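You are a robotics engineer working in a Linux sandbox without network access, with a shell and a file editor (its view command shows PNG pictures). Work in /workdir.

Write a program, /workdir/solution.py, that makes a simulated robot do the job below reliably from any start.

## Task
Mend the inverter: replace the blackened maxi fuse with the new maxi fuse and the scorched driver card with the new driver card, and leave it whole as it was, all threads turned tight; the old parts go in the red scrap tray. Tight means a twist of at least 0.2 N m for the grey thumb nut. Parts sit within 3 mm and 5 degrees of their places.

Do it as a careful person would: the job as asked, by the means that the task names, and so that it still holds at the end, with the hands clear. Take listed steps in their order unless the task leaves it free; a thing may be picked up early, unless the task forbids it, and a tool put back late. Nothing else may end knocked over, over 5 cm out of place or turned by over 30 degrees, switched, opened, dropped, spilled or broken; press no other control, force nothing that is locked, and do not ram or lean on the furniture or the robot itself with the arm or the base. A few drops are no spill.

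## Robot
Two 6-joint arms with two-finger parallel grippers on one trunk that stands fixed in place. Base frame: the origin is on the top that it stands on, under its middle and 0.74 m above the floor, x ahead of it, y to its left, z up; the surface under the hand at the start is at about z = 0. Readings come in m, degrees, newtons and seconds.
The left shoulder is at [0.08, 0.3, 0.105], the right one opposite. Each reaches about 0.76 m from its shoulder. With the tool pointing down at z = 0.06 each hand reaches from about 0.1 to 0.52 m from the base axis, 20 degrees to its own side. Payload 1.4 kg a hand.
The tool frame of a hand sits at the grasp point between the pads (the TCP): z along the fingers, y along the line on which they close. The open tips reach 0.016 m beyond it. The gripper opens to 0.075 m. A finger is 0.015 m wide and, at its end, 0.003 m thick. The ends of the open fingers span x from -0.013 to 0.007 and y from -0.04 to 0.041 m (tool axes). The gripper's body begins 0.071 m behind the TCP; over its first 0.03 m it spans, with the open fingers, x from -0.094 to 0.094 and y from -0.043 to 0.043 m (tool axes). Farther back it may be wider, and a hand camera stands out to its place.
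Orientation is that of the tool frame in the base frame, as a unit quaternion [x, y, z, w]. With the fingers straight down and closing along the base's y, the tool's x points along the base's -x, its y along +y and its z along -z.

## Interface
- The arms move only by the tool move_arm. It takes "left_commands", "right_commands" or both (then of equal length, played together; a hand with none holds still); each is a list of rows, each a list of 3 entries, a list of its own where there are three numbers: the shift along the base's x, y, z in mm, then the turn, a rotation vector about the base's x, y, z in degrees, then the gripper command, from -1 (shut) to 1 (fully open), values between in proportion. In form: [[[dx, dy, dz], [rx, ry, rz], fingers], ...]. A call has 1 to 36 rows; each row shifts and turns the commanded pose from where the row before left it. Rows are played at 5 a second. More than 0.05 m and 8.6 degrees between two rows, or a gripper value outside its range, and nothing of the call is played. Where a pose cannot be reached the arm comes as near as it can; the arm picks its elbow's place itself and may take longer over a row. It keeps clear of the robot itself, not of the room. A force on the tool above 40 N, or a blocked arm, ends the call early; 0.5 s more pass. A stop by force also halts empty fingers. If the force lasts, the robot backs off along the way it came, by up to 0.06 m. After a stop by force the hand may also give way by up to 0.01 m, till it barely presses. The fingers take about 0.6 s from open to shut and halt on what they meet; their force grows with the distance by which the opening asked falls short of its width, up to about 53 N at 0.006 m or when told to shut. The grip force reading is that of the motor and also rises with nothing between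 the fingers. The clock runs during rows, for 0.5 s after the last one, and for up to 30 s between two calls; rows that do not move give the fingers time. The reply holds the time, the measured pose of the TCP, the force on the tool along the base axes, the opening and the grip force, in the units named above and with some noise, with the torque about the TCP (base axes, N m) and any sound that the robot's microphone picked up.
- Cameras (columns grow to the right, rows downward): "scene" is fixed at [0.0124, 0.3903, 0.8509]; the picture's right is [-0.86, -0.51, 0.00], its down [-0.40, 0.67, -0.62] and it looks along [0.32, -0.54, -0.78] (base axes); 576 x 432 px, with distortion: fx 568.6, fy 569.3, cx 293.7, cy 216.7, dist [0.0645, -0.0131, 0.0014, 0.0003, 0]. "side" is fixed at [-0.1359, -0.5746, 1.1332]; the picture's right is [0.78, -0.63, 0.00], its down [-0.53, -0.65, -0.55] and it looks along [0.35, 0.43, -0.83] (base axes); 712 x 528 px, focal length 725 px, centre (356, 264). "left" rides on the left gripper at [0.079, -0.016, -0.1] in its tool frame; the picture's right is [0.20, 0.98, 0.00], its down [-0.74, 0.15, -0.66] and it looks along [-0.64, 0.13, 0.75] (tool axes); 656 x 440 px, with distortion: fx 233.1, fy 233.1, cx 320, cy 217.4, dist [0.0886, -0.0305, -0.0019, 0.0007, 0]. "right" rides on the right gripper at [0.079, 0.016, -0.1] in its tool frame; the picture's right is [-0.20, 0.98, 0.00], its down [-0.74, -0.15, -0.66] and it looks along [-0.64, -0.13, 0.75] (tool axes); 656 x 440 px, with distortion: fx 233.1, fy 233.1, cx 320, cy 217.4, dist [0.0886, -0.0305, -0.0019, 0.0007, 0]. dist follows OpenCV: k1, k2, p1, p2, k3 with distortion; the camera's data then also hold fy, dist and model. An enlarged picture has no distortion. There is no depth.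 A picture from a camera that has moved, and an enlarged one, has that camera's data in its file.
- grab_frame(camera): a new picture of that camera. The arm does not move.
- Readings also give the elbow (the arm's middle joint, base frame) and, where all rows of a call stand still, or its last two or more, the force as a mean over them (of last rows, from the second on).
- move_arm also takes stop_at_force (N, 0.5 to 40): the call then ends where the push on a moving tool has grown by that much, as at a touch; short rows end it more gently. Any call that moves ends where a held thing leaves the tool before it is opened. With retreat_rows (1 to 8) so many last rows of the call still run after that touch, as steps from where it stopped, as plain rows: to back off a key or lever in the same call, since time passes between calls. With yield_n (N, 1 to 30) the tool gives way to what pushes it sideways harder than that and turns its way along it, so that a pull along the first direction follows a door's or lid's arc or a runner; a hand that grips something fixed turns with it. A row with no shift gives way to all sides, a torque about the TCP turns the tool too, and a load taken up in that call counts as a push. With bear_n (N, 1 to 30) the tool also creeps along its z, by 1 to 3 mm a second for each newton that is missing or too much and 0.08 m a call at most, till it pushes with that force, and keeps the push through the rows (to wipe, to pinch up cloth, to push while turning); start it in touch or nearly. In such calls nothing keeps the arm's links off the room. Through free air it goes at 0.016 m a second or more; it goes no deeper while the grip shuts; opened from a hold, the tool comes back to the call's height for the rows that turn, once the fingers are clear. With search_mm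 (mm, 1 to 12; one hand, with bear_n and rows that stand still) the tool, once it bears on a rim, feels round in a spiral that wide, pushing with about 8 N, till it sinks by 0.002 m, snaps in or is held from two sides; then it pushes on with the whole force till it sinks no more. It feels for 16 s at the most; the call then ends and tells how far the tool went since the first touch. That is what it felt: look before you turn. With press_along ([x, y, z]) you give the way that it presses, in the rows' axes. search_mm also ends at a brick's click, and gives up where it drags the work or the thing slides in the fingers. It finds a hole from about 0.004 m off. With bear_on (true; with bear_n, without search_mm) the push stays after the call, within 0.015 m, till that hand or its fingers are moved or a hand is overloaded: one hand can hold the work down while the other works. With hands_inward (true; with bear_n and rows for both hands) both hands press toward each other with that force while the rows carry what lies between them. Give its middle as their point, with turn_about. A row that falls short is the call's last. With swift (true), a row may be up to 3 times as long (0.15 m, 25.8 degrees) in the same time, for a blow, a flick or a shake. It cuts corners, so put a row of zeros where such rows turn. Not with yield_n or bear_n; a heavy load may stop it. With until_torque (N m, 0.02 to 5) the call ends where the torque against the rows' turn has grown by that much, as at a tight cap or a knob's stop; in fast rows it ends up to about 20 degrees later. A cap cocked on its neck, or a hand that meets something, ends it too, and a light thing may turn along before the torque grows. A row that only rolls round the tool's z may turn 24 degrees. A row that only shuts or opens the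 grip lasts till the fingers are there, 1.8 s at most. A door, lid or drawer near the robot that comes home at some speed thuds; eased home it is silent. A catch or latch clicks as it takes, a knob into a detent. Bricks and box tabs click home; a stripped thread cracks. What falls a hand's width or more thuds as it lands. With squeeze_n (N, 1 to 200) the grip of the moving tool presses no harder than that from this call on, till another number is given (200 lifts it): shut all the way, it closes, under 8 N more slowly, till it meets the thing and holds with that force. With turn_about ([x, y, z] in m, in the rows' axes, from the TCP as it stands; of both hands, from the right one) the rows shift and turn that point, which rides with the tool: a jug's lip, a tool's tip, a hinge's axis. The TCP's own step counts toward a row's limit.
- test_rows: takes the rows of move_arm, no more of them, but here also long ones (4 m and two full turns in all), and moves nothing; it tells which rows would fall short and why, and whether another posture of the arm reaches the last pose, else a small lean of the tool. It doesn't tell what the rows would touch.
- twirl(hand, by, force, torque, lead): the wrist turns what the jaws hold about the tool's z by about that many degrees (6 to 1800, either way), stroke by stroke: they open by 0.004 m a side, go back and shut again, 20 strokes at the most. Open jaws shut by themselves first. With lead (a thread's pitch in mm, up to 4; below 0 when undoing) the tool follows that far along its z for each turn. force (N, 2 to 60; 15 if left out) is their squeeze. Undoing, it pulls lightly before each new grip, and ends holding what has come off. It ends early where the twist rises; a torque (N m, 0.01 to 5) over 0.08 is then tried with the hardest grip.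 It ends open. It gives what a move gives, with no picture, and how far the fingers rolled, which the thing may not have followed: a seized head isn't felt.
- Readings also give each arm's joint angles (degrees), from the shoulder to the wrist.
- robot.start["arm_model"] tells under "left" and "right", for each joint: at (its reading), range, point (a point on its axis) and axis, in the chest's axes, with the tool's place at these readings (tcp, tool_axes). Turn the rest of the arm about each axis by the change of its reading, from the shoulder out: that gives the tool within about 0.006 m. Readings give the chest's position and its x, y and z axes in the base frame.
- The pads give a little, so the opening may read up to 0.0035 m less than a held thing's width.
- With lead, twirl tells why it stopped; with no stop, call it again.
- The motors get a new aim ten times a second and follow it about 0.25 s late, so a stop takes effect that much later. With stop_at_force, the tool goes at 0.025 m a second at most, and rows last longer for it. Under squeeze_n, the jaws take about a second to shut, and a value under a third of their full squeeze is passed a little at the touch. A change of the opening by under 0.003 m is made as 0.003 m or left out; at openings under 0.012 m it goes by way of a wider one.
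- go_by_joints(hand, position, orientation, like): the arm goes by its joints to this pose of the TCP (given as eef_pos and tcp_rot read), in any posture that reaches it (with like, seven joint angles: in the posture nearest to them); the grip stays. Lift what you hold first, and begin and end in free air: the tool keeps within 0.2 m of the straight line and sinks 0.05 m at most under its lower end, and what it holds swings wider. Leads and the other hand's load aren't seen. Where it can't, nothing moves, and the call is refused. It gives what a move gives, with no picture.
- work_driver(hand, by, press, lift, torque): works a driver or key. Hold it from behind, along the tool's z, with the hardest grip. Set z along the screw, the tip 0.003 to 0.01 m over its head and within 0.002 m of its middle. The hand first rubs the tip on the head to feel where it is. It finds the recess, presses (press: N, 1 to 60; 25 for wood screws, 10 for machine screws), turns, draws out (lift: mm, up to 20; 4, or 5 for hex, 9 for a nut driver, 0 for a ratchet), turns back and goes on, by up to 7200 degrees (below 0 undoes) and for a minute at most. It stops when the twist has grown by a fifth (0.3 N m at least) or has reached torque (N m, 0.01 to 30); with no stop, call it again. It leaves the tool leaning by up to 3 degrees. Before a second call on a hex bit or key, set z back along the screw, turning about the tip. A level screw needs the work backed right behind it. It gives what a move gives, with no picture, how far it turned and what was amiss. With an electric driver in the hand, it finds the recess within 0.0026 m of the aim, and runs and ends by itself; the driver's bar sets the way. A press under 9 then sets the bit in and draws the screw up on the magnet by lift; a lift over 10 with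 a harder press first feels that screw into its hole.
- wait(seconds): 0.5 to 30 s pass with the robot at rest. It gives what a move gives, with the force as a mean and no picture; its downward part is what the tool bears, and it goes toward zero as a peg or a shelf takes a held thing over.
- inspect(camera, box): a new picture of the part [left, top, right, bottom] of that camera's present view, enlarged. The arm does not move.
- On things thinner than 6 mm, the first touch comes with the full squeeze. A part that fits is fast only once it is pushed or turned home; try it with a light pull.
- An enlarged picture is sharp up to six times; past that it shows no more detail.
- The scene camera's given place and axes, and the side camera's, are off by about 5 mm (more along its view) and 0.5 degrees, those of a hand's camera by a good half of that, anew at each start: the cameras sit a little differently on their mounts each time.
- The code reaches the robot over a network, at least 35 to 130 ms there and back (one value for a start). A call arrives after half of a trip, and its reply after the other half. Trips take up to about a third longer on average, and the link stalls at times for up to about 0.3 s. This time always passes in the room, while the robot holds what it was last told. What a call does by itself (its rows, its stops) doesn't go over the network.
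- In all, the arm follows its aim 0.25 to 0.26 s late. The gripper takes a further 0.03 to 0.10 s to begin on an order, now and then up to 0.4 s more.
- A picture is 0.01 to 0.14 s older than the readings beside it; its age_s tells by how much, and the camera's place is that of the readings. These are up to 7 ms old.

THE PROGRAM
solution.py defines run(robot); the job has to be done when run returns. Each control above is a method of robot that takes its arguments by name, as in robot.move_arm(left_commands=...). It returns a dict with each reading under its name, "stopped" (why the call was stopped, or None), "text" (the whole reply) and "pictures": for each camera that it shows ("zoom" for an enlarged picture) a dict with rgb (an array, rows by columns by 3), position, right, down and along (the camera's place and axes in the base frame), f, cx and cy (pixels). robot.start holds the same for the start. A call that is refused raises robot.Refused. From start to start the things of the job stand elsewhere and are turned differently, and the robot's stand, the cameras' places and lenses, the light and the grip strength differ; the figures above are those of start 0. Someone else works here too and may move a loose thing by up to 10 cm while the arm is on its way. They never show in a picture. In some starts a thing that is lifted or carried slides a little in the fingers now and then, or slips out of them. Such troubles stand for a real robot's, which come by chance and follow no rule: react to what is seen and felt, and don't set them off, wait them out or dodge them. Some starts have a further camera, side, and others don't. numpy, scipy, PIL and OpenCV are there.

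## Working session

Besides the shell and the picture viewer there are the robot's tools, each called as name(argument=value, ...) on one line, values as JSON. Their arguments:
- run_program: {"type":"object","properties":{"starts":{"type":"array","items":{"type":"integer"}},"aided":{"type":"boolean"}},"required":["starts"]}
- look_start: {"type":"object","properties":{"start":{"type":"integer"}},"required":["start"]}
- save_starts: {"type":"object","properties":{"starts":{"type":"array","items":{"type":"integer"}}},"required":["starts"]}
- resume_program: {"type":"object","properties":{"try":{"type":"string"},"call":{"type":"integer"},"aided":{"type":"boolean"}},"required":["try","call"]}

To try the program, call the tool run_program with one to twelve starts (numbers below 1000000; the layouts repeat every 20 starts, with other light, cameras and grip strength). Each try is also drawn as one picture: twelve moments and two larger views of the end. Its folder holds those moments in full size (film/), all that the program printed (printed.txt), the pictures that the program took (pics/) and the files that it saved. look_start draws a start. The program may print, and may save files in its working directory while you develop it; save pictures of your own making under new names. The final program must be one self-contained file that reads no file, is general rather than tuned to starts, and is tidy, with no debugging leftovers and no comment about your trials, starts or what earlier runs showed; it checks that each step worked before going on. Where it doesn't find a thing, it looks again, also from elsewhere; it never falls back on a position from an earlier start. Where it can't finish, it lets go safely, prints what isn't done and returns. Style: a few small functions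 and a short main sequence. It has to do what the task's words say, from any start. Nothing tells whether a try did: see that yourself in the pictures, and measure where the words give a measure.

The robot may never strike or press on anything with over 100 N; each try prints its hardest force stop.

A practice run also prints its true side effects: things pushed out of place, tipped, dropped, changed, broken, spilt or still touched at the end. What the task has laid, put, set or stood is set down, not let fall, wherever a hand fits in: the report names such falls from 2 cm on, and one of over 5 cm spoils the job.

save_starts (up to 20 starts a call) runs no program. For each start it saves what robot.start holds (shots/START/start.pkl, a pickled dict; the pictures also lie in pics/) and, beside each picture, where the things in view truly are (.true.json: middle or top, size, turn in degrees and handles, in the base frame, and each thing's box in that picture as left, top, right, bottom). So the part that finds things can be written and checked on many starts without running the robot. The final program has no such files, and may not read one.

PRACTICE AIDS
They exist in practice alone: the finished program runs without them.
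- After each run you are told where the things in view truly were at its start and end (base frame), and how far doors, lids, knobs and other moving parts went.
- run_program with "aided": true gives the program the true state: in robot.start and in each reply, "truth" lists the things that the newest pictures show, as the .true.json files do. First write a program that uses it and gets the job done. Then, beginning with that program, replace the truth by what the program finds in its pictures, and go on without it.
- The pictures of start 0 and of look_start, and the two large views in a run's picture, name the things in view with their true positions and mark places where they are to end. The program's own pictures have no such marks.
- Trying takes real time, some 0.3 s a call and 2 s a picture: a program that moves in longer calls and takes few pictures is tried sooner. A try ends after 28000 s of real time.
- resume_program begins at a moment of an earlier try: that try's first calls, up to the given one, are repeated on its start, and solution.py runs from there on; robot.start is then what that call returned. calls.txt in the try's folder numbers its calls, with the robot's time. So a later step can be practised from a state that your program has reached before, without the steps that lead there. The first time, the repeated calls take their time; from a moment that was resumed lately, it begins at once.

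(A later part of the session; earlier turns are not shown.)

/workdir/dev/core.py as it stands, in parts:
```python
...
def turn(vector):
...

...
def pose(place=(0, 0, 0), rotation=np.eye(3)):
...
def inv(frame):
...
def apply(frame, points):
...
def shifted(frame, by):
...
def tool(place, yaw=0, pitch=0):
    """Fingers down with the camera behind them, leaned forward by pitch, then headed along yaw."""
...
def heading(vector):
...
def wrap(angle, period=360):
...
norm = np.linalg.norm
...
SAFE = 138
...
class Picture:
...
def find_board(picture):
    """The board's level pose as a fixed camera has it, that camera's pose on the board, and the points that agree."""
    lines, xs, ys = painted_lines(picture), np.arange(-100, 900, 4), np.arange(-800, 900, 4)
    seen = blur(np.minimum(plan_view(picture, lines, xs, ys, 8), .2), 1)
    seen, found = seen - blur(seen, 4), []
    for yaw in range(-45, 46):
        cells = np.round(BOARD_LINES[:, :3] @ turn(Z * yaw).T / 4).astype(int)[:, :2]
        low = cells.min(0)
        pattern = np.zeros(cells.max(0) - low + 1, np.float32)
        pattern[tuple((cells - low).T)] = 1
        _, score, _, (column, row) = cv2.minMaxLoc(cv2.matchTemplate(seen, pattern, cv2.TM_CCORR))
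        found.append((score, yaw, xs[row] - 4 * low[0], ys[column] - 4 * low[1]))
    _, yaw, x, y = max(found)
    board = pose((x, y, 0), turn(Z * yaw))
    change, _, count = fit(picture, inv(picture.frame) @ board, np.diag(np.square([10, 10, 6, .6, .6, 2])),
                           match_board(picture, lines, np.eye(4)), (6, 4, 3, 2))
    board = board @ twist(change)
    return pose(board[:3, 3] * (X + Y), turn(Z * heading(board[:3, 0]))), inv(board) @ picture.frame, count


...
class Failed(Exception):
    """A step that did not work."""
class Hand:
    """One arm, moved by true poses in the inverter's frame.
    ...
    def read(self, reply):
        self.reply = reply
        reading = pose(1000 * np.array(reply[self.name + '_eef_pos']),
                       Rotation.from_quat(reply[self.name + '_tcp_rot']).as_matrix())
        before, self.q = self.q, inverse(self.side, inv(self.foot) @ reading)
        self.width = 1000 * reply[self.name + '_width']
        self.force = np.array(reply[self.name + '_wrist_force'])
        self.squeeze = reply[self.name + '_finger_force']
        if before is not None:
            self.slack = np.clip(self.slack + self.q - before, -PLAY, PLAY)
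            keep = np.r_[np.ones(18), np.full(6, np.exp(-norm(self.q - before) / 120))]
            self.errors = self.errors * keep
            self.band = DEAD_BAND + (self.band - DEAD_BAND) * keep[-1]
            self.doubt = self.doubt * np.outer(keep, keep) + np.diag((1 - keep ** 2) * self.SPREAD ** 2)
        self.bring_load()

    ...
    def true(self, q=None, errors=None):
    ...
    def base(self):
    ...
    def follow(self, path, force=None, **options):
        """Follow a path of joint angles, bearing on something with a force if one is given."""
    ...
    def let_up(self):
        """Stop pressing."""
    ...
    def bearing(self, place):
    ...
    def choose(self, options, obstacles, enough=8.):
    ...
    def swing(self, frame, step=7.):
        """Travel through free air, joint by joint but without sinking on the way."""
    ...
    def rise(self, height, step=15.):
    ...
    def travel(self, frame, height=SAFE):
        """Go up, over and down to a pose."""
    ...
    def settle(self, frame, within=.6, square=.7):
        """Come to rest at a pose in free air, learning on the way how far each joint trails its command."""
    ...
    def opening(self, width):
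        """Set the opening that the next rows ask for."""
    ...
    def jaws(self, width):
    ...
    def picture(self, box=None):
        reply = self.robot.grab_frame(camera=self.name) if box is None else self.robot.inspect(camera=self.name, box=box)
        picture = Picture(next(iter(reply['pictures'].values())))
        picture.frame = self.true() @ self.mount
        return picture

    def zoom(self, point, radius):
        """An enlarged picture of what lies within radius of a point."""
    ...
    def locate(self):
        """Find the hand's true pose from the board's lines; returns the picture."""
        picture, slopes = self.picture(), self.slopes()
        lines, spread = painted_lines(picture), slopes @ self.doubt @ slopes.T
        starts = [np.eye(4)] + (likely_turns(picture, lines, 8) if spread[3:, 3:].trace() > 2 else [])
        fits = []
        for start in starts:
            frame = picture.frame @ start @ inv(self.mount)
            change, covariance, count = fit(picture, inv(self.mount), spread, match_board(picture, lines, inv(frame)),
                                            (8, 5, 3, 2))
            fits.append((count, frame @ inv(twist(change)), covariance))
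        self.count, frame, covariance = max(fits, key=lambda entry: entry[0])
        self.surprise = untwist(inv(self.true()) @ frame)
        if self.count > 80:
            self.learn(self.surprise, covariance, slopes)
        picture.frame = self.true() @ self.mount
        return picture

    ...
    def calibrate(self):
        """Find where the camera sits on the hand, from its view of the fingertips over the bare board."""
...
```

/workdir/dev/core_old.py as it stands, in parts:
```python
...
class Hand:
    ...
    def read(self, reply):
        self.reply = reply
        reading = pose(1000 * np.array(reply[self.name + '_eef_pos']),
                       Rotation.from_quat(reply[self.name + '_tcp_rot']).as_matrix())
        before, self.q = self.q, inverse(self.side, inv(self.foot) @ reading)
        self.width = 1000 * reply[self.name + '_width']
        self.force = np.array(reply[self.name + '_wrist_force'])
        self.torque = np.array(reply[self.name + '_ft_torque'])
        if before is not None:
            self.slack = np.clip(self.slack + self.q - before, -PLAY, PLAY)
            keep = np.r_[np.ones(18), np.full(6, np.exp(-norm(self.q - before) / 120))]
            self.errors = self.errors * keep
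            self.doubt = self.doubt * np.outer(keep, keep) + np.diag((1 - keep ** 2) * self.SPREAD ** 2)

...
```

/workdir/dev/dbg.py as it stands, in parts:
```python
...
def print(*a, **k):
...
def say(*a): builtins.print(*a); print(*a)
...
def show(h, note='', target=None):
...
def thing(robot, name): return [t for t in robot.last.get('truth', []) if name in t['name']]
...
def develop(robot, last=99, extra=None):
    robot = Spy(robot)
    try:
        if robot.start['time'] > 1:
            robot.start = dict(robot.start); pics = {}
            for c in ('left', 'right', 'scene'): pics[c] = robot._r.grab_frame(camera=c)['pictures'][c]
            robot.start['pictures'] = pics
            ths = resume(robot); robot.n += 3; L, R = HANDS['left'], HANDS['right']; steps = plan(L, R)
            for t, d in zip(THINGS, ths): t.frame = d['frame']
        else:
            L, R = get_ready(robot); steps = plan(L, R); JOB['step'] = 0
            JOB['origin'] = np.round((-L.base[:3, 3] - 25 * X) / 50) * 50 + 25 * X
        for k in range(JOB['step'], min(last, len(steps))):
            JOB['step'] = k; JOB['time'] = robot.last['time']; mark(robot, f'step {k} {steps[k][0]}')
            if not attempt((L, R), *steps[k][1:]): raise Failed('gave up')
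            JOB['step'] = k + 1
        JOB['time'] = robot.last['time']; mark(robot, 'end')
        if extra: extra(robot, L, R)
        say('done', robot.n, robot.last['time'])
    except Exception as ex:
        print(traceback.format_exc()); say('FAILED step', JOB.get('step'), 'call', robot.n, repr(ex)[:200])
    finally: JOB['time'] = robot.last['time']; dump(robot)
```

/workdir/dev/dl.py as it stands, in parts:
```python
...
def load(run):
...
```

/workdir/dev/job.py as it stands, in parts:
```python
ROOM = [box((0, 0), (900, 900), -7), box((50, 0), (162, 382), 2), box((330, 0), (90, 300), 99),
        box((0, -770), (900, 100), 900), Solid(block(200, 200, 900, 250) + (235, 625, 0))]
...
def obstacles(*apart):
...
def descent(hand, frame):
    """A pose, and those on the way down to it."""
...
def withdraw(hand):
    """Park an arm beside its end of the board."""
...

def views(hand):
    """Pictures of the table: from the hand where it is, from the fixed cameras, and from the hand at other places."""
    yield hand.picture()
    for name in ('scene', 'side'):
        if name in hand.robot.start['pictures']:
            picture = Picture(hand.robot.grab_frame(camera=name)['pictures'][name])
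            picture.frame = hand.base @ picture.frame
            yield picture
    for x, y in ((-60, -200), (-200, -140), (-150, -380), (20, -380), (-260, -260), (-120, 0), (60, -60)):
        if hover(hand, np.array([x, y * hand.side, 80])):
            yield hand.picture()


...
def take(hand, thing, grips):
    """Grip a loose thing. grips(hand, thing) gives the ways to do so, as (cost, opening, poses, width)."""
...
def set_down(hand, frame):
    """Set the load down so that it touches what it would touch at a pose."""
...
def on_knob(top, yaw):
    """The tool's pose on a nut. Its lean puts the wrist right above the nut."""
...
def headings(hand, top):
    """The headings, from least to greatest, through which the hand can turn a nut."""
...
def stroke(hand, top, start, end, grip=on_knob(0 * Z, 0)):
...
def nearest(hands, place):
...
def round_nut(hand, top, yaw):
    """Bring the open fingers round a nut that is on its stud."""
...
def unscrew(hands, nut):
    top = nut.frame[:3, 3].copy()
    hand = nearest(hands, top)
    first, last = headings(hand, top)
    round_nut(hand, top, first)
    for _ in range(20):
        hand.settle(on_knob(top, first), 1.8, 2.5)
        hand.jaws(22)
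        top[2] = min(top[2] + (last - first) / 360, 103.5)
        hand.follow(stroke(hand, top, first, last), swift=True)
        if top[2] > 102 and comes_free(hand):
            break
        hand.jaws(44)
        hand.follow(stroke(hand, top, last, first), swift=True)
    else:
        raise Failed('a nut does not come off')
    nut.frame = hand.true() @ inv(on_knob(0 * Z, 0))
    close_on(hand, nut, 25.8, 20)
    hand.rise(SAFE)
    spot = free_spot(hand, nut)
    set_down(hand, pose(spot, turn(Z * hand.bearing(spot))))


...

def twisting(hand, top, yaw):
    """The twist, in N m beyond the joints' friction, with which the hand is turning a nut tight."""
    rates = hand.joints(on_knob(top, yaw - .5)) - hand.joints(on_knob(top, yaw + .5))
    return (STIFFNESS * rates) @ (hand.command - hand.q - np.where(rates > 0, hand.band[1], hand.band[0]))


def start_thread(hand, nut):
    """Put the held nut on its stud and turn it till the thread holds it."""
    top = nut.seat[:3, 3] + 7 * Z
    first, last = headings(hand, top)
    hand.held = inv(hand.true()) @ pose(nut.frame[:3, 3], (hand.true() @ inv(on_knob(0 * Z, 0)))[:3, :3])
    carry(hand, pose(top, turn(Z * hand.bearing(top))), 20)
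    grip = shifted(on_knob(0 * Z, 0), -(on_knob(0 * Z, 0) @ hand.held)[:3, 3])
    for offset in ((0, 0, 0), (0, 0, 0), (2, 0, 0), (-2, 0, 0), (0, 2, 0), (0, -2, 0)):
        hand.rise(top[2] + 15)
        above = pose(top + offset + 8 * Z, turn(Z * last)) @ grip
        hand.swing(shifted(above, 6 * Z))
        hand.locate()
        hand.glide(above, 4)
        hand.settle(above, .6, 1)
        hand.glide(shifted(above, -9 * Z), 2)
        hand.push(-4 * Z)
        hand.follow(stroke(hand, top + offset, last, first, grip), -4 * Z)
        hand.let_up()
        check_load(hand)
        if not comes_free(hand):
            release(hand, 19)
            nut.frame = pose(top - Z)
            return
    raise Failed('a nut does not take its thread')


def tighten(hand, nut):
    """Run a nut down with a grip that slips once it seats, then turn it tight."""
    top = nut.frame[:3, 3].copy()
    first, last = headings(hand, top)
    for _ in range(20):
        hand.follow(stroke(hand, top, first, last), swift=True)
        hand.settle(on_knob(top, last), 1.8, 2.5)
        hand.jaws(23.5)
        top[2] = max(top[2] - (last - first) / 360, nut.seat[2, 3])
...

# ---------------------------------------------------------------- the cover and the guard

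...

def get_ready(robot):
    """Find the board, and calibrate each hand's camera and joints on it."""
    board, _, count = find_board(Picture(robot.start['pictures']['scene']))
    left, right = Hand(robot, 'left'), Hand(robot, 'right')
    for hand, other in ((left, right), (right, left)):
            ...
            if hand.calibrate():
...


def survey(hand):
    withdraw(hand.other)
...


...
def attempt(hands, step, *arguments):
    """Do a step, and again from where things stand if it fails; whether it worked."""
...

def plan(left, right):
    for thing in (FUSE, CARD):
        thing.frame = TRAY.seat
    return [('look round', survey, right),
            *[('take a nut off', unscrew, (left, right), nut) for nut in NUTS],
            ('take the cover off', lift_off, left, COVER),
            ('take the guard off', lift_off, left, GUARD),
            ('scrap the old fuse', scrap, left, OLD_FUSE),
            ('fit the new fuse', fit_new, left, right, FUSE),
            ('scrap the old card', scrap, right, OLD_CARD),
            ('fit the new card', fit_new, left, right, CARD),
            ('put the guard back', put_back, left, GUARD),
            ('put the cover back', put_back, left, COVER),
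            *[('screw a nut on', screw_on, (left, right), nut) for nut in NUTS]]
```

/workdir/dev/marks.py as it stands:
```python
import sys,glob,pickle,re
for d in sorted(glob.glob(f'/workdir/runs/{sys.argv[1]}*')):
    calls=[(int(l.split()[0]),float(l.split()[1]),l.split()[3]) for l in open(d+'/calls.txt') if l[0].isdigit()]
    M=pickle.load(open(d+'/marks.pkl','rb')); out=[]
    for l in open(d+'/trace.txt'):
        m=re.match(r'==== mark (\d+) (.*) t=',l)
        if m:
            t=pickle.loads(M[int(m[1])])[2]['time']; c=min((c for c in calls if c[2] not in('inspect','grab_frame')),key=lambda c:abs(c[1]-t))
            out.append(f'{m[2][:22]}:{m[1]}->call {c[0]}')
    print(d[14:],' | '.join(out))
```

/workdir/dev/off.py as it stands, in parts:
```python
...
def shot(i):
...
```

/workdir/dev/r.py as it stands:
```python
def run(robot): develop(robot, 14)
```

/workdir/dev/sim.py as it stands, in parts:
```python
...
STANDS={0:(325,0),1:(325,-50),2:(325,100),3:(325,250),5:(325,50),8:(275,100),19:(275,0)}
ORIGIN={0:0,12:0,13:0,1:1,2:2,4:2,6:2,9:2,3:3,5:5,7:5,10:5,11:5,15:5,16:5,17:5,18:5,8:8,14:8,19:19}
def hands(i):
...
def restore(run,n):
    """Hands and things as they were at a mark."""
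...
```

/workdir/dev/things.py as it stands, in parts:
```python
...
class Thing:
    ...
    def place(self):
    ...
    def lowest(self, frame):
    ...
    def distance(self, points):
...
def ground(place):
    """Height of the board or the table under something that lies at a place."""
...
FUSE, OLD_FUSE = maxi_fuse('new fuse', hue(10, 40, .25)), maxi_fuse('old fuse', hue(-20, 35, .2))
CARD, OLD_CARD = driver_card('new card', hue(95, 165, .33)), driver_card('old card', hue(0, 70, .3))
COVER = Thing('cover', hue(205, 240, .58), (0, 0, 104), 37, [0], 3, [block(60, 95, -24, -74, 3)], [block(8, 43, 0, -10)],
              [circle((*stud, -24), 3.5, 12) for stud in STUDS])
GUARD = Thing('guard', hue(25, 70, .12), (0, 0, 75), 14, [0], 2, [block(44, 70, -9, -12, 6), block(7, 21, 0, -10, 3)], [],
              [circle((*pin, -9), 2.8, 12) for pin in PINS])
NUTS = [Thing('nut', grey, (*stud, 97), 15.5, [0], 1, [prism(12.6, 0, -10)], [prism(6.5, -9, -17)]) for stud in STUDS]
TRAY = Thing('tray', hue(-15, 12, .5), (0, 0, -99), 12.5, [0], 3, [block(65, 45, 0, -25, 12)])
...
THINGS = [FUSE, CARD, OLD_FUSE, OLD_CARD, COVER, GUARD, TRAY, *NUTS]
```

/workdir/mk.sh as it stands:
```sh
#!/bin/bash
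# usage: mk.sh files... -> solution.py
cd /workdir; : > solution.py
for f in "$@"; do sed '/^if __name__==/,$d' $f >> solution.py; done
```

```bash
cd /workdir && export PYTHONPATH=$PYTHONPATH:/workdir/dev && python3 - <<'E'
import pickle,numpy as np
L=pickle.load(open('runs/027_start19/log.pkl','rb'))
print([e['left_ft_torque'][2] for e in L if 856<=e['n']<=920])
E
python3 dev/marks.py 027; cat > dev/r2.py <<'E'
def extra(robot,L,R):
    h=L; top=NUTS[0].seat[:3,3]; first,last=headings(h,top)
    round_nut(h,top,last)
    for w in (23.5,22.5,21.5,20):
        h.jaws(w); out=[]
        n=8 if w>20 else 22
        for yaw in last-2*np.arange(1,n+1):
            h.follow(stroke(h,top,yaw+2,yaw)); t=[x['yaw'] for x in thing(robot,'nut') if abs(x['centre'][0]-.224)<.01 and x['centre'][1]>.07]
            out.append(f"{h.reply['left_ft_torque'][2]:.2f}/{heading(h.true()[:3,1])-90-last:.0f}/{t[0]:.0f}")
        say(w,h.squeeze,*out); h.let_up(); h.jaws(44); last=yaw; h.settle(on_knob(top,last),1,2)
def run(robot): develop(robot, 14, extra)
E
./mk.sh dev/core.py dev/things.py dev/job.py dev/dbg.py dev/r2.py; tail -1 runs/027_start19/calls.txt
```

```text
[0.09, 0.07, 0.11, 0.09, 0.13, 0.09, 0.11, 0.07, 0.11, 0.13, 0.13, 0.11, 0.08, 0.1, 0.1, 0.08, 0.08, 0.08, 0.07, 0.11, 0.09, 0.1, 0.1, 0.08, 0.07, 0.1, 0.09, 0.1, 0.04, 0.08, 0.1, 0.11, 0.07, 0.07, 0.11, 0.1, 0.06, 0.1, 0.09, 0.12, 0.08, 0.09, 0.14, 0.11, 0.06, 0.13, 0.1, 0.1, 0.1, 0.09, 0.1, 0.07, 0.09, 0.1, 0.04, 0.09, 0.07, 0.05, 0.08, 0.07, 0.1, 0.08, 0.06, 0.12, 0.09]
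027_start19 step 11 put the guard :749->call 734 | step 12 put the cover :777->call 767 | step 13 screw a nut on:812->call 802 | start_thread:822->call 812 | tighten:839->call 829 | tighten:924->call 914 | end:976->call 966
966 1433.5 s move_arm
```

resume_program(try="027_start19", call=966, aided=true)

```text
start 19: the program ran to its end; ended at 1528 s after 82 calls; force stops 0; side effects: none; picture: runs/028_start19/film.png
truly, at the start (base frame, m): inverter guard middle [0.275, 0.0, 0.069], turned -90.0 degrees; inverter cover middle [0.275, 0.0, 0.067], turned -90.0 degrees; new maxi fuse middle [0.064, -0.123, 0.005], turned 30.0 degrees; new driver card middle [0.16, -0.229, 0.012], turned -122.0 degrees; grey thumb nut middle [0.224, 0.086, 0.088], turned -90.0 degrees; grey thumb nut middle [0.326, 0.086, 0.088], turned -90.0 degrees; grey thumb nut middle [0.223, -0.086, 0.088], turned -90.0 degrees; grey thumb nut middle [0.326, -0.086, 0.088], turned -90.0 degrees; inv scrap top [0.338, -0.172, 0.012], turned -178.0 degrees; red scrap tray middle [0.338, -0.172, 0.021], turned -178.0 degrees; repair kit board middle [0.325, 0.0, 0.011], turned -90.0 degrees; inverter chassis middle [0.275, 0.006, 0.048], turned -90.0 degrees; inverter leaflet middle [0.593, 0.0, 0.133], turned -90.0 degrees
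truly, at the end (base frame, m): inverter guard middle [0.275, 0.0, 0.069], turned -90.0 degrees; inverter cover middle [0.275, 0.0, 0.067], turned -90.0 degrees; new maxi fuse middle [0.251, 0.03, 0.037], turned -90.0 degrees; new driver card middle [0.253, -0.023, 0.041], turned -90.0 degrees; grey thumb nut middle [0.224, 0.087, 0.088], turned -70.0 degrees; grey thumb nut middle [0.424, 0.056, 0.017], turned -116.0 degrees; grey thumb nut middle [0.391, -0.083, 0.017], turned -137.0 degrees; grey thumb nut middle [0.421, -0.059, 0.017], turned -118.0 degrees; blackened maxi fuse middle [0.301, -0.188, 0.017], turned -41.0 degrees; inverter chassis middle [0.275, 0.007, 0.048], turned -90.0 degrees; repair kit board middle [0.325, 0.0, 0.011], turned -90.0 degrees; red scrap tray middle [0.338, -0.172, 0.021], turned -178.0 degrees; inverter leaflet middle [0.593, 0.0, 0.133], turned -90.0 degrees
resumed 027_start19/marks.pkl 976 miss 0.34 time 1433.5 1433.5
23.5 18.1 0.33/-0/-44 0.38/-2/-44 0.34/-4/-44 0.27/-7/-44 0.30/-9/-45 0.29/-11/-45 0.20/-13/-45 0.25/-15/-45
22.5 24.8 0.27/-1/-45 0.26/-3/-45 0.28/-5/-46 0.34/-6/-46 0.43/-8/-46 0.35/-10/-47 0.43/-12/-47 0.43/-14/-47
21.5 32.8 0.28/-1/-48 0.47/-2/-48 0.54/-3/-49 0.57/-5/-49 0.41/-8/-50 0.38/-10/-50 0.43/-12/-51 0.40/-14/-51
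20 54.1 0.29/-0/-51 0.54/-1/-52 0.51/-3/-52 0.53/-5/-53 0.63/-7/-53 0.67/-8/-54 0.70/-10/-56 0.71/-12/-57 0.70/-14/-58 0.76/-16/-60 0.75/-18/-61 0.79/-20/-63 0.81/-22/-64 0.79/-23/-65 0.87/-25/-66 0.83/-27/-67 0.83/-29/-67 0.88/-31/-68 0.79/-34/-69 0.68/-36/-69 0.71/-38/-70 0.64/-40/-70
done 1058 1528.4
```

```bash
cd /workdir && grep -c heard runs/028_start19/trace.txt; python3 - <<'E'
s=open('dev/core.py').read()
s=s.replace("        self.squeeze = reply[","        self.torque = np.array(reply[self.name + '_ft_torque'])\n        self.squeeze = reply[")
s=s.replace('''        """Find the hand's true pose from the board's lines; returns the picture."""''','''        """Find the hand's true pose from the board's lines; whether enough of them are in view."""''')
s=s.replace('''        picture.frame = self.true() @ self.mount
        return picture

    def fingertips''','''        return self.count > 80

    def fingertips''')
open('dev/core.py','w').write(s)
s=open('dev/job.py').read()
s=s.replace('''        hand.jaws(22)
        top[2] = min(top[2] + (last - first) / 360, 103.5)
        hand.follow(stroke(hand, top, first, last), swift=True)
''','''        hand.jaws(21)
        top[2] = min(top[2] + (last - first) / 360, 103.5)
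        hand.follow(stroke(hand, top, first, last), swift=True)
        nut.frame = pose(top)
''')
a=s.index('def twisting('); b=s.index('def start_thread(')
s=s[:a]+s[b:]
a=s.index('def tighten('); b=s.index('# ---------------------------------------------------------------- the cover')
s=s[:a]+'''def nip_up(hand, top, yaw):
    """Turn a nut on by small steps, with the hardest grip; whether it is tight."""
    hand.jaws(20)
    for step in range(10):
        hand.follow(stroke(hand, top, yaw - 2.5 * step, yaw - 2.5 * (step + 1)))
        show(hand, f'twist {hand.torque[2]:.2f}')
        if step > 2 and not .2 < hand.torque[2] < .62:
            break
    tight = hand.torque[2] > .38
    hand.let_up()
    hand.jaws(44)
    return tight


def tighten(hand, nut):
    """Run a nut down with a grip that slips once it seats, and then turn it tight."""
    top, seats = nut.frame[:3, 3].copy(), False
    first, last = headings(hand, top)
    if hand.place[2] > top[2] + 20:
        round_nut(hand, top, last)
    for _ in range(24):
        yaw = hand.bearing(top) + wrap(heading(hand.true()[:3, 1]) - 90 - hand.bearing(top))
        hand.follow(stroke(hand, top, yaw, last), swift=True)
        hand.settle(on_knob(top, last), 1.8, 2.5)
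        if seats and nip_up(hand, top, last):
            hand.rise(SAFE)
            return
        hand.jaws(23)
        top[2] = max(top[2] - (last - first) / 360, nut.seat[2, 3])
        hand.follow(stroke(hand, top, last - 10 * seats, first), swift=True)
        show(hand, f'twist {hand.torque[2]:.2f}')
        nut.frame, seats = pose(top), hand.torque[2] > .17 or top[2] == nut.seat[2, 3]
        hand.jaws(44)
    raise Failed('a nut does not come tight')


def screw_on(hands, nut):
    hand = nearest(hands, nut.seat[:3, 3])
    if hand.load or norm(nut.frame[:3, 3] - nut.seat[:3, 3]) > 9:
        take(hand, nut, by_knob)
        start_thread(hand, nut)
    tighten(hand, nut)
    if nut.frame[2, 3] > nut.seat[2, 3] + 2:
        unscrew(hands, nut)
        raise Failed('a nut has jammed before it was down')

'''+s[b:]
a=s.index('def get_ready('); b=s.index('def survey(')
s=s[:a]+'''def find_bench(robot):
    """The board's pose in the base frame, from the first picture of a fixed camera that shows it well."""
    for name in ('scene', 'side') * 2:
        if name in robot.start['pictures']:
            board, count = find_board(Picture(robot.grab_frame(camera=name)['pictures'][name]))
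            if count > 150:
                return board
    raise Failed('the board is not to be seen')


def get_ready(hands):
    """Find the board, and calibrate each hand's camera and joints on it."""
    board = find_bench(hands[0].robot)
    for hand in hands:
        hand.placed = inv(board) @ hand.foot
    for hand, y in zip(hands, (260, -470)):
        for x, yaw in ((-20, 0), (30, 30), (-50, -30), (60, -30)):
            hand.travel(tool((x, y, 135), yaw))
            if hand.calibrate():
                break
        hand.opening(75)
        for x, yaw in ((0, 10), (40, 30), (60, -20)):
            hand.swing(tool((x, -240 * hand.side, 150), yaw * hand.side))
            if hand.locate():
                break
        else:
            raise Failed(f'the {hand.name} camera does not show the board')


'''+s[b:]
a=s.index('def plan(')
s=s[:a]+'''def plan(left, right):
    for thing in (FUSE, CARD):
        thing.frame = TRAY.seat
    return [('find the board', get_ready, (left, right)),
            ('look round', survey, right),
            *[('take a nut off', unscrew, (left, right), nut) for nut in NUTS],
            ('take the cover off', lift_off, left, COVER),
            ('take the guard off', lift_off, left, GUARD),
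            ('scrap the old fuse', scrap, left, OLD_FUSE),
            ('fit the new fuse', fit_new, left, right, FUSE),
            ('scrap the old card', scrap, right, OLD_CARD),
            ('fit the new card', fit_new, left, right, CARD),
            ('put the guard back', put_back, left, GUARD),
            ('put the cover back', put_back, left, COVER),
            *[('screw a nut on', screw_on, (left, right), nut) for nut in NUTS]]


def spare_places(hand):
    """Ways to lay the load, as it is held, on a free part of the table."""
    thing = hand.load
    for x, y, turned in itertools.product(range(-260, 170, 40), range(-440, 441, 40), (-90, 0, 90)):
        spot = np.array((x, y, 30.))
        frame = tool(spot, hand.bearing(spot) + turned, 15) @ hand.held
        frame = shifted(frame, Z * (ground(spot) - thing.lowest(frame)))
        if min(other.distance(apply(frame, thing.middle)) for other in obstacles(thing, *ROOM)) > norm(thing.size) / 2:
            yield norm(spot - hand.place) / 100, hand.width + 18, descent(hand, frame @ inv(hand.held)), frame


def finish(hand):
    """Lay down what a hand still holds, and park it."""
    with contextlib.suppress(Failed):
        if hand.load:
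            set_down(hand, hand.choose(spare_places(hand), obstacles(hand.load))[-1])
        withdraw(hand)


def run(robot):
    left, right = Hand(robot, 'left'), Hand(robot, 'right')
    left.other, right.other = right, left
    steps = plan(left, right)
    while steps and attempt((left, right), *steps[0][1:]):
        steps.pop(0)
    finish(left)
    finish(right)
    print('Not done: ' + ', '.join(step[0] for step in steps) + '.' if steps else 'The inverter is mended.')
'''
open('dev/job.py','w').write(s)
s=open('dev/core.py').read()
s=s.replace('''    """The board's level pose as a fixed camera has it, that camera's pose on the board, and the points that agree."""''','''    """The board's level pose as a fixed camera has it, and the number of points that agree."""''')
s=s.replace("turn(Z * heading(board[:3, 0]))), inv(board) @ picture.frame, count","turn(Z * heading(board[:3, 0]))), count")
open('dev/core.py','w').write(s)
s=open('dev/dbg.py').read()
s=s.replace('''            L, R = get_ready(robot); steps = plan(L, R); JOB['step'] = 0
            JOB['origin'] = np.round((-L.base[:3, 3] - 25 * X) / 50) * 50 + 25 * X
''','''            L, R = Hand(robot, 'left'), Hand(robot, 'right'); L.other, R.other = R, L; steps = plan(L, R); JOB['step'] = 0; JOB['v'] = 2
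''')
s=s.replace("            for t, d in zip(THINGS, ths): t.frame = d['frame']\n","            for t, d in zip(THINGS, ths): t.frame = d['frame']\n            if 'v' not in JOB: JOB['step'] += 1; JOB['v'] = 2\n")
s=s.replace("            JOB['step'] = k + 1\n","            JOB['step'] = k + 1; o = inv(L.base)[:3, 3]; JOB['origin'] = np.array([np.round((o[0] - 25) / 50) * 50 + 25, np.round(o[1] / 50) * 50, 0])\n")
s=s.replace("        if extra: extra(robot, L, R)\n","        if extra: extra(robot, L, R)\n        elif last > 50: finish(L); finish(R)\n")
open('dev/dbg.py','w').write(s)
E
echo 'def run(robot): develop(robot)' > dev/r.py; ./mk.sh dev/core.py dev/things.py dev/job.py dev/dbg.py dev/r.py
export PYTHONPATH=$PYTHONPATH:/workdir/dev; python3 - <<'E'
from sim import *
for i in range(20):
    s=shot(i)[0]; out=[]
    for n in ('scene','side'):
        if n in s['pictures']:
            b,c=find_board(Picture(s['pictures'][n])); out.append((n,(b[:2,3]-STANDS[ORIGIN[i]]).round().tolist(),round(heading(b[:3,0]),1),c))
    print(i,*out)
E
```

```text
0
0 ('scene', [3.0, 3.0], np.float64(0.0), 217) ('side', [4.0, 3.0], np.float64(0.1), 381)
1 ('scene', [4.0, 7.0], np.float64(0.1), 242) ('side', [-3.0, 1.0], np.float64(-0.2), 195)
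2 ('scene', [-5.0, 2.0], np.float64(-0.0), 305) ('side', [-5.0, 1.0], np.float64(-0.0), 354)
3 ('scene', [2.0, -13.0], np.float64(-0.2), 267) ('side', [7.0, -2.0], np.float64(-0.1), 314)
4 ('scene', [3.0, 6.0], np.float64(0.4), 261) ('side', [-4.0, -2.0], np.float64(-0.2), 331)
5 ('scene', [2.0, 4.0], np.float64(0.4), 288) ('side', [-1.0, -4.0], np.float64(0.2), 288)
6 ('scene', [14.0, -8.0], np.float64(-0.3), 345) ('side', [3.0, -1.0], np.float64(-0.4), 229)
7 ('scene', [-7.0, -3.0], np.float64(0.4), 355) ('side', [3.0, 0.0], np.float64(-0.1), 298)
8 ('scene', [5.0, 3.0], np.float64(-0.0), 132) ('side', [3.0, 4.0], np.float64(-0.1), 280)
9 ('scene', [-8.0, -1.0], np.float64(0.1), 278) ('side', [-0.0, -0.0], np.float64(0.0), 327)
10 ('scene', [2.0, 11.0], np.float64(0.3), 419) ('side', [3.0, -1.0], np.float64(0.1), 351)
11 ('scene', [-1.0, 7.0], np.float64(-0.0), 378) ('side', [2.0, -5.0], np.float64(-0.0), 251)
12 ('scene', [7.0, -9.0], np.float64(-0.2), 255) ('side', [4.0, 1.0], np.float64(-0.4), 269)
13 ('scene', [-15.0, 1.0], np.float64(-0.0), 191) ('side', [1.0, -5.0], np.float64(-0.1), 264)
14 ('scene', [-7.0, 0.0], np.float64(-0.1), 238) ('side', [3.0, 3.0], np.float64(0.1), 393)
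15 ('scene', [3.0, -5.0], np.float64(-0.1), 308) ('side', [8.0, 3.0], np.float64(0.0), 240)
16 ('scene', [1.0, 3.0], np.float64(-0.7), 252) ('side', [3.0, 1.0], np.float64(-0.2), 350)
17 ('scene', [7.0, 4.0], np.float64(0.1), 245) ('side', [-5.0, 7.0], np.float64(0.3), 399)
18 ('scene', [1.0, 5.0], np.float64(0.0), 285) ('side', [-0.0, 1.0], np.float64(-0.0), 384)
19 ('scene', [-5.0, 16.0], np.float64(0.7), 253) ('side', [-0.0, 7.0], np.float64(0.1), 429)
```

```bash
cd /workdir && python3 - <<'E'
s=open('dev/job.py').read()
a=s.index('def find_bench('); b=s.index('    for hand in hands:\n        hand.placed')
s=s[:a]+'''def get_ready(hands):
    """Find the board, and calibrate each hand's camera and joints on it."""
    board, count = max(map(find_board, fixed_pictures(hands[0].robot)), key=lambda found: found[1])
    if count < 80:
        raise Failed('the board is not to be seen')
'''+s[b:]
s=s.replace('''    for name in ('scene', 'side'):
        if name in hand.robot.start['pictures']:
            picture = Picture(hand.robot.grab_frame(camera=name)['pictures'][name])
            picture.frame = hand.base @ picture.frame
            yield picture
''','''    for picture in fixed_pictures(hand.robot):
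        picture.frame = hand.base @ picture.frame
        yield picture
''')
s=s.replace('''def views(hand):''','''def fixed_pictures(robot):
    for name in ('scene', 'side'):
        if name in robot.start['pictures']:
            yield Picture(robot.grab_frame(camera=name)['pictures'][name])


def views(hand):''')
open('dev/job.py','w').write(s)
E
./mk.sh dev/core.py dev/things.py dev/job.py dev/dbg.py dev/r.py
```

```text
(no output)
```

run_program(starts=[40,41,42,43,44,48,49,50], aided=true)

```text
start 40: the program ran to its end; ended at 1185 s after 824 calls; force stops 0; side effects: none; picture: runs/029_start40/film.png
truly, at the start (base frame, m): inverter guard middle [0.325, 0.0, 0.069], turned -90.0 degrees; inverter cover middle [0.325, 0.0, 0.067], turned -90.0 degrees; new maxi fuse middle [0.237, -0.144, 0.013], turned -103.0 degrees; new driver card middle [0.181, -0.296, 0.007], turned 58.0 degrees; grey thumb nut middle [0.274, 0.086, 0.088], turned -90.0 degrees; grey thumb nut middle [0.376, 0.086, 0.088], turned -90.0 degrees; grey thumb nut middle [0.273, -0.086, 0.088], turned -90.0 degrees; grey thumb nut middle [0.376, -0.086, 0.088], turned -90.0 degrees; inv scrap top [0.395, -0.187, 0.012], turned 138.0 degrees; red scrap tray middle [0.395, -0.187, 0.021], turned 138.0 degrees; inverter chassis middle [0.325, 0.006, 0.048], turned -90.0 degrees; repair kit board middle [0.375, 0.0, 0.011], turned -90.0 degrees; inverter leaflet middle [0.646, -0.037, 0.133], turned -91.0 degrees
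truly, at the end (base frame, m): inverter guard middle [0.325, -0.001, 0.069], turned -90.0 degrees; inverter cover middle [0.325, 0.0, 0.067], turned -90.0 degrees; new maxi fuse middle [0.301, 0.029, 0.038], turned -90.0 degrees; new driver card middle [0.303, -0.025, 0.041], turned -90.0 degrees; grey thumb nut middle [0.488, 0.051, 0.017], turned -122.0 degrees; grey thumb nut middle [0.441, 0.028, 0.017], turned 16.0 degrees; grey thumb nut middle [0.444, -0.082, 0.017], turned -157.0 degrees; grey thumb nut middle [0.443, -0.028, 0.017], turned -104.0 degrees; blackened maxi fuse middle [0.415, -0.229, 0.017], turned -8.0 degrees; scorched driver card middle [0.373, -0.179, 0.016], turned -173.0 degrees; inv scrap top [0.395, -0.187, 0.012], turned 138.0 degrees; repair kit board middle [0.375, 0.0, 0.011], turned -90.0 degrees; inverter chassis middle [0.325, 0.006, 0.048], turned -90.0 degrees; inverter leaflet middle [0.646, -0.037, 0.133], turned -91.0 degrees; red scrap tray middle [0.395, -0.187, 0.021], turned 138.0 degrees
14 779 Trouble: the fingers have missed the nut.
14 792 Trouble: the fingers have missed the nut.
14 806 Trouble: the fingers have missed the nut.
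14 820 Trouble: the fingers have missed the nut.
FAILED step 14 call 824 Failed('gave up')

start 41: the program ran to its end; ended at 705 s after 495 calls; force stops 1, the hardest at 40 N; side effects: none; picture: runs/029_start41/film.png
truly, at the start (base frame, m): inverter guard middle [0.325, -0.05, 0.069], turned -90.0 degrees; inverter cover middle [0.325, -0.05, 0.067], turned -90.0 degrees; new maxi fuse middle [0.29, -0.186, 0.013], turned 96.0 degrees; new driver card middle [0.261, -0.348, 0.012], turned -106.0 degrees; grey thumb nut middle [0.274, 0.036, 0.088], turned -90.0 degrees; grey thumb nut middle [0.376, 0.036, 0.088], turned -90.0 degrees; grey thumb nut middle [0.273, -0.136, 0.088], turned -90.0 degrees; grey thumb nut middle [0.376, -0.136, 0.088], turned -90.0 degrees; inv scrap top [0.409, -0.252, 0.012], turned 118.0 degrees; red scrap tray middle [0.409, -0.252, 0.021], turned 118.0 degrees; repair kit board middle [0.375, -0.05, 0.011], turned -90.0 degrees; inverter chassis middle [0.325, -0.044, 0.048], turned -90.0 degrees; inverter leaflet middle [0.643, -0.05, 0.133], turned -90.0 degrees
truly, at the end (base frame, m): inverter guard middle [0.325, -0.05, 0.069], turned -90.0 degrees; inverter cover middle [0.325, -0.05, 0.067], turned -90.0 degrees; new maxi fuse middle [0.29, -0.186, 0.013], turned 96.0 degrees; new driver card middle [0.261, -0.348, 0.012], turned -106.0 degrees; grey thumb nut middle [0.443, 0.034, 0.017], turned -101.0 degrees; grey thumb nut middle [0.443, -0.023, 0.017], turned -121.0 degrees; grey thumb nut middle [0.442, -0.136, 0.017], turned -156.0 degrees; grey thumb nut middle [0.443, -0.08, 0.017], turned -121.0 degrees; inv scrap top [0.409, -0.252, 0.012], turned 118.0 degrees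; inverter chassis middle [0.325, -0.044, 0.048], turned -90.0 degrees; repair kit board middle [0.375, -0.05, 0.011], turned -90.0 degrees; red scrap tray middle [0.409, -0.252, 0.021], turned 118.0 degrees; inverter leaflet middle [0.643, -0.05, 0.133], turned -90.0 degrees
6 356 Trouble: the left arm was stopped on its way.
6 363 Trouble: the cover has slipped from the fingers.
6 457 Trouble: the cover is not to be seen.
6 492 Trouble: the left arm was stopped on its way.
FAILED step 6 call 495 Failed('gave up')

start 42: the program ran to its end; ended at 1933 s after 1296 calls; force stops 0; side effects: none; picture: runs/029_start42/film.png
truly, at the start (base frame, m): inverter guard middle [0.325, 0.1, 0.069], turned -90.0 degrees; inverter cover middle [0.325, 0.1, 0.067], turned -90.0 degrees; new maxi fuse middle [0.232, -0.064, 0.013], turned -56.0 degrees; new driver card middle [0.258, -0.218, 0.012], turned 12.0 degrees; grey thumb nut middle [0.274, 0.186, 0.088], turned -90.0 degrees; grey thumb nut middle [0.376, 0.186, 0.088], turned -90.0 degrees; grey thumb nut middle [0.273, 0.014, 0.088], turned -90.0 degrees; grey thumb nut middle [0.376, 0.014, 0.088], turned -90.0 degrees; inv scrap top [0.381, -0.074, 0.012], turned -88.0 degrees; inverter chassis middle [0.325, 0.106, 0.048], turned -90.0 degrees; repair kit board middle [0.375, 0.1, 0.011], turned -90.0 degrees; red scrap tray middle [0.381, -0.074, 0.021], turned -88.0 degrees; inverter leaflet middle [0.643, 0.1, 0.133], turned -90.0 degrees
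truly, at the end (base frame, m): inverter guard middle [0.326, 0.099, 0.069], turned -90.0 degrees; inverter cover middle [0.325, 0.1, 0.067], turned -90.0 degrees; grey thumb nut middle [0.274, 0.186, 0.088], turned -58.0 degrees; grey thumb nut middle [0.377, 0.186, 0.088], turned -49.0 degrees; grey thumb nut middle [0.274, 0.013, 0.088], turned -42.0 degrees; grey thumb nut middle [0.377, 0.013, 0.088], turned -104.0 degrees; blackened maxi fuse middle [0.372, -0.051, 0.017], turned -53.0 degrees; scorched driver card middle [0.383, -0.109, 0.016], turned -165.0 degrees; inv scrap top [0.381, -0.074, 0.012], turned -88.0 degrees; inverter chassis middle [0.325, 0.106, 0.048], turned -90.0 degrees; red scrap tray middle [0.381, -0.074, 0.021], turned -88.0 degrees; repair kit board middle [0.375, 0.1, 0.011], turned -90.0 degrees
9 463 Trouble: the right arm was stopped on its way.
14 845 Trouble: the left arm was stopped on its way.
14 900 Trouble: the nut does not stay in its place.
done 1296 1932.7

start 43: the program ran to its end; ended at 1396 s after 991 calls; force stops 0; side effects: inv fuse is still touched; picture: runs/029_start43/film.png
truly, at the start (base frame, m): inverter guard middle [0.325, 0.25, 0.069], turned -90.0 degrees; inverter cover middle [0.325, 0.25, 0.067], turned -90.0 degrees; new maxi fuse middle [0.14, 0.119, 0.005], turned -22.0 degrees; new driver card middle [0.116, -0.05, 0.004], turned 82.0 degrees; grey thumb nut middle [0.273, 0.337, 0.088], turned -90.0 degrees; grey thumb nut middle [0.376, 0.337, 0.088], turned -90.0 degrees; grey thumb nut middle [0.273, 0.164, 0.088], turned -90.0 degrees; grey thumb nut middle [0.376, 0.164, 0.088], turned -90.0 degrees; inv scrap top [0.367, 0.074, 0.012], turned -5.0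 degrees; repair kit board middle [0.375, 0.25, 0.011], turned -90.0 degrees; inverter chassis middle [0.325, 0.257, 0.048], turned -90.0 degrees; red scrap tray middle [0.367, 0.074, 0.021], turned -5.0 degrees; inverter leaflet middle [0.643, 0.25, 0.133], turned -90.0 degrees
truly, at the end (base frame, m): inverter guard middle [0.462, 0.495, 0.022], turned -90.0 degrees; inverter cover middle [0.311, 0.498, 0.045], turned -90.0 degrees; new maxi fuse middle [0.301, 0.276, 0.117], turned -90.0 degrees; new driver card middle [0.116, -0.05, 0.004], turned 82.0 degrees; grey thumb nut middle [0.442, 0.362, 0.017], turned -135.0 degrees; grey thumb nut middle [0.478, 0.307, 0.017], turned -145.0 degrees; grey thumb nut middle [0.446, -0.002, 0.017], turned -143.0 degrees; grey thumb nut middle [0.476, 0.25, 0.017], turned -120.0 degrees; blackened maxi fuse middle [0.345, 0.087, 0.017], turned -39.0 degrees; scorched driver card middle [0.28, 0.241, 0.045], turned -94.0 degrees; inv scrap top [0.367, 0.074, 0.012], turned -5.0 degrees; inverter chassis middle [0.305, 0.27, 0.051], turned -94.0 degrees; repair kit board middle [0.375, 0.25, 0.011], turned -90.0 degrees; red scrap tray middle [0.367, 0.074, 0.021], turned -5.0 degrees; inverter leaflet middle [0.643, 0.25, 0.133], turned -90.0 degrees
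9 618 Trouble: the new fuse does not go in.
9 750 Trouble: the new fuse does not go in.
9 870 Trouble: the new fuse does not go in.
9 988 Trouble: the new fuse does not go in.
FAILED step 9 call 991 Failed('gave up')

start 44: the program ran to its end; ended at 98 s after 114 calls; force stops 0; side effects: none; picture: runs/029_start44/film.png
truly, at the start (base frame, m): inverter guard middle [0.325, 0.1, 0.069], turned -90.0 degrees; inverter cover middle [0.325, 0.1, 0.067], turned -90.0 degrees; new maxi fuse middle [0.151, -0.108, 0.005], turned -124.0 degrees; new driver card middle [0.128, -0.208, 0.004], turned 93.0 degrees; grey thumb nut middle [0.274, 0.186, 0.088], turned -90.0 degrees; grey thumb nut middle [0.376, 0.186, 0.088], turned -90.0 degrees; grey thumb nut middle [0.273, 0.014, 0.088], turned -90.0 degrees; grey thumb nut middle [0.376, 0.014, 0.088], turned -90.0 degrees; inv scrap top [0.349, -0.088, 0.012], turned -126.0 degrees; inverter chassis middle [0.325, 0.106, 0.048], turned -90.0 degrees; repair kit board middle [0.375, 0.1, 0.011], turned -90.0 degrees; red scrap tray middle [0.349, -0.088, 0.021], turned -126.0 degrees; inverter leaflet middle [0.643, 0.1, 0.133], turned -90.0 degrees
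truly, at the end (base frame, m): inverter guard middle [0.325, 0.1, 0.069], turned -90.0 degrees; inverter cover middle [0.325, 0.1, 0.067], turned -90.0 degrees; new maxi fuse middle [0.151, -0.108, 0.005], turned -124.0 degrees; new driver card middle [0.128, -0.208, 0.004], turned 93.0 degrees; grey thumb nut middle [0.274, 0.186, 0.088], turned -90.0 degrees; grey thumb nut middle [0.376, 0.186, 0.088], turned -90.0 degrees; grey thumb nut middle [0.273, 0.014, 0.088], turned -90.0 degrees; grey thumb nut middle [0.376, 0.014, 0.088], turned -90.0 degrees; inv scrap top [0.349, -0.088, 0.012], turned -126.0 degrees; red scrap tray middle [0.349, -0.088, 0.021], turned -126.0 degrees; inverter chassis middle [0.325, 0.106, 0.048], turned -90.0 degrees; repair kit board middle [0.375, 0.1, 0.011], turned -90.0 degrees; inverter leaflet middle [0.643, 0.1, 0.133], turned -90.0 degrees
0 28 Trouble: the right camera does not show the board.
0 56 Trouble: the right camera does not show the board.
0 84 Trouble: the right camera does not show the board.
0 112 Trouble: the right camera does not show the board.
FAILED step 0 call 114 Failed('gave up')

start 48: the program ran to its end; ended at 1642 s after 1026 calls; force stops 0; side effects: none; picture: runs/029_start48/film.png
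truly, at the start (base frame, m): inverter guard middle [0.275, 0.1, 0.069], turned -90.0 degrees; inverter cover middle [0.275, 0.1, 0.067], turned -90.0 degrees; new maxi fuse middle [0.153, -0.056, 0.01], turned 14.0 degrees; new driver card middle [0.018, -0.137, 0.004], turned -44.0 degrees; grey thumb nut middle [0.224, 0.186, 0.088], turned -90.0 degrees; grey thumb nut middle [0.326, 0.186, 0.088], turned -90.0 degrees; grey thumb nut middle [0.223, 0.014, 0.088], turned -90.0 degrees; grey thumb nut middle [0.326, 0.014, 0.088], turned -90.0 degrees; inv scrap top [0.295, -0.104, 0.012], turned 142.0 degrees; repair kit board middle [0.325, 0.1, 0.011], turned -90.0 degrees; inverter chassis middle [0.275, 0.106, 0.048], turned -90.0 degrees; red scrap tray middle [0.295, -0.104, 0.021], turned 142.0 degrees; inverter leaflet middle [0.593, 0.1, 0.133], turned -90.0 degrees
truly, at the end (base frame, m): inverter guard middle [0.275, 0.1, 0.069], turned -90.0 degrees; inverter cover middle [0.275, 0.101, 0.067], turned -90.0 degrees; new maxi fuse middle [0.151, -0.056, 0.009], turned 10.0 degrees; new driver card middle [0.018, -0.137, 0.004], turned -44.0 degrees; grey thumb nut middle [0.397, 0.182, 0.017], turned 98.0 degrees; grey thumb nut middle [0.393, 0.13, 0.017], turned -143.0 degrees; grey thumb nut middle [0.392, -0.009, 0.017], turned 124.0 degrees; grey thumb nut middle [0.369, 0.007, 0.022], turned -89.0 degrees; inv scrap top [0.295, -0.104, 0.012], turned 142.0 degrees; inverter chassis middle [0.275, 0.107, 0.048], turned -90.0 degrees; repair kit board middle [0.325, 0.1, 0.011], turned -90.0 degrees; red scrap tray middle [0.295, -0.104, 0.021], turned 142.0 degrees; inverter leaflet middle [0.593, 0.1, 0.133], turned -90.0 degrees
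5 535 Trouble: a nut does not come off.
5 695 Trouble: a nut does not come off.
5 850 Trouble: a nut does not come off.
5 1023 Trouble: a nut does not come off.
FAILED step 5 call 1026 Failed('gave up')

start 49: the program ran to its end; ended at 1068 s after 809 calls; force stops 0; side effects: inv base was pushed out of place; picture: runs/029_start49/film.png
truly, at the start (base frame, m): inverter guard middle [0.325, 0.1, 0.069], turned -90.0 degrees; inverter cover middle [0.325, 0.1, 0.067], turned -90.0 degrees; new maxi fuse middle [0.076, -0.03, 0.005], turned 4.0 degrees; new driver card middle [0.211, -0.163, 0.012], turned 99.0 degrees; grey thumb nut middle [0.274, 0.186, 0.088], turned -90.0 degrees; grey thumb nut middle [0.376, 0.186, 0.088], turned -90.0 degrees; grey thumb nut middle [0.273, 0.014, 0.088], turned -90.0 degrees; grey thumb nut middle [0.376, 0.014, 0.088], turned -90.0 degrees; inv scrap top [0.383, -0.087, 0.012], turned -41.0 degrees; inverter chassis middle [0.325, 0.106, 0.048], turned -90.0 degrees; repair kit board middle [0.375, 0.1, 0.011], turned -90.0 degrees; red scrap tray middle [0.383, -0.087, 0.021], turned -41.0 degrees; inverter leaflet middle [0.643, 0.1, 0.133], turned -90.0 degrees
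truly, at the end (base frame, m): inverter guard middle [0.393, 0.098, 0.07], turned -38.0 degrees; inverter cover middle [0.393, 0.099, 0.068], turned -38.0 degrees; new maxi fuse middle [0.076, -0.03, 0.005], turned 4.0 degrees; new driver card middle [0.211, -0.163, 0.011], turned 99.0 degrees; grey thumb nut middle [0.441, 0.184, 0.017], turned -109.0 degrees; grey thumb nut middle [0.476, 0.212, 0.017], turned -115.0 degrees; grey thumb nut middle [0.451, -0.023, 0.017], turned -97.0 degrees; grey thumb nut middle [0.493, 0.086, 0.096], turned -54.0 degrees; inv scrap top [0.383, -0.087, 0.012], turned -41.0 degrees; inverter chassis middle [0.388, 0.103, 0.049], turned -38.0 degrees; repair kit board middle [0.375, 0.1, 0.011], turned -90.0 degrees; inverter leaflet middle [0.643, 0.1, 0.133], turned -90.0 degrees; red scrap tray middle [0.383, -0.087, 0.021], turned -41.0 degrees
6 517 Trouble: the cover is not to be seen.
6 633 Trouble: the cover is not to be seen.
6 726 Trouble: the cover is not to be seen.
6 807 Trouble: the cover is not to be seen.
FAILED step 6 call 809 Failed('gave up')

start 50: the program ran to its end; ended at 1833 s after 1299 calls; force stops 0; side effects: none; picture: runs/029_start50/film.png
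truly, at the start (base frame, m): inverter guard middle [0.325, 0.05, 0.069], turned -90.0 degrees; inverter cover middle [0.325, 0.05, 0.067], turned -90.0 degrees; new maxi fuse middle [0.287, -0.137, 0.013], turned -5.0 degrees; new driver card middle [0.19, -0.225, 0.008], turned 127.0 degrees; grey thumb nut middle [0.273, 0.136, 0.088], turned -90.0 degrees; grey thumb nut middle [0.376, 0.136, 0.088], turned -90.0 degrees; grey thumb nut middle [0.273, -0.036, 0.088], turned -90.0 degrees; grey thumb nut middle [0.376, -0.036, 0.088], turned -90.0 degrees; inv scrap top [0.381, -0.144, 0.012], turned -128.0 degrees; red scrap tray middle [0.381, -0.144, 0.021], turned -128.0 degrees; inverter chassis middle [0.325, 0.057, 0.048], turned -90.0 degrees; repair kit board middle [0.375, 0.05, 0.011], turned -90.0 degrees; inverter leaflet middle [0.643, 0.05, 0.133], turned -90.0 degrees
truly, at the end (base frame, m): inverter guard middle [0.325, 0.051, 0.069], turned -90.0 degrees; inverter cover middle [0.325, 0.05, 0.067], turned -90.0 degrees; new maxi fuse middle [0.301, 0.08, 0.039], turned -90.0 degrees; new driver card middle [0.303, 0.026, 0.041], turned -90.0 degrees; grey thumb nut middle [0.274, 0.137, 0.088], turned -148.0 degrees; grey thumb nut middle [0.444, 0.079, 0.017], turned -129.0 degrees; grey thumb nut middle [0.445, -0.033, 0.017], turned -175.0 degrees; grey thumb nut middle [0.377, 0.137, 0.088], turned -54.0 degrees; blackened maxi fuse middle [0.417, -0.122, 0.017], turned -79.0 degrees; scorched driver card middle [0.364, -0.175, 0.016], turned -173.0 degrees; inv scrap top [0.381, -0.144, 0.012], turned -129.0 degrees; inverter chassis middle [0.325, 0.057, 0.048], turned -90.0 degrees; repair kit board middle [0.375, 0.05, 0.011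], turned -90.0 degrees
9 497 Trouble: the fingers have missed the new fuse.
9 536 Trouble: the right arm was stopped on its way.
16 1099 Trouble: the right arm was stopped on its way.
16 1144 Trouble: the right arm was stopped on its way.
16 1209 Trouble: the right arm was stopped on its way.
16 1297 Trouble: the right arm was stopped on its way.
FAILED step 16 call 1299 Failed('gave up')
```

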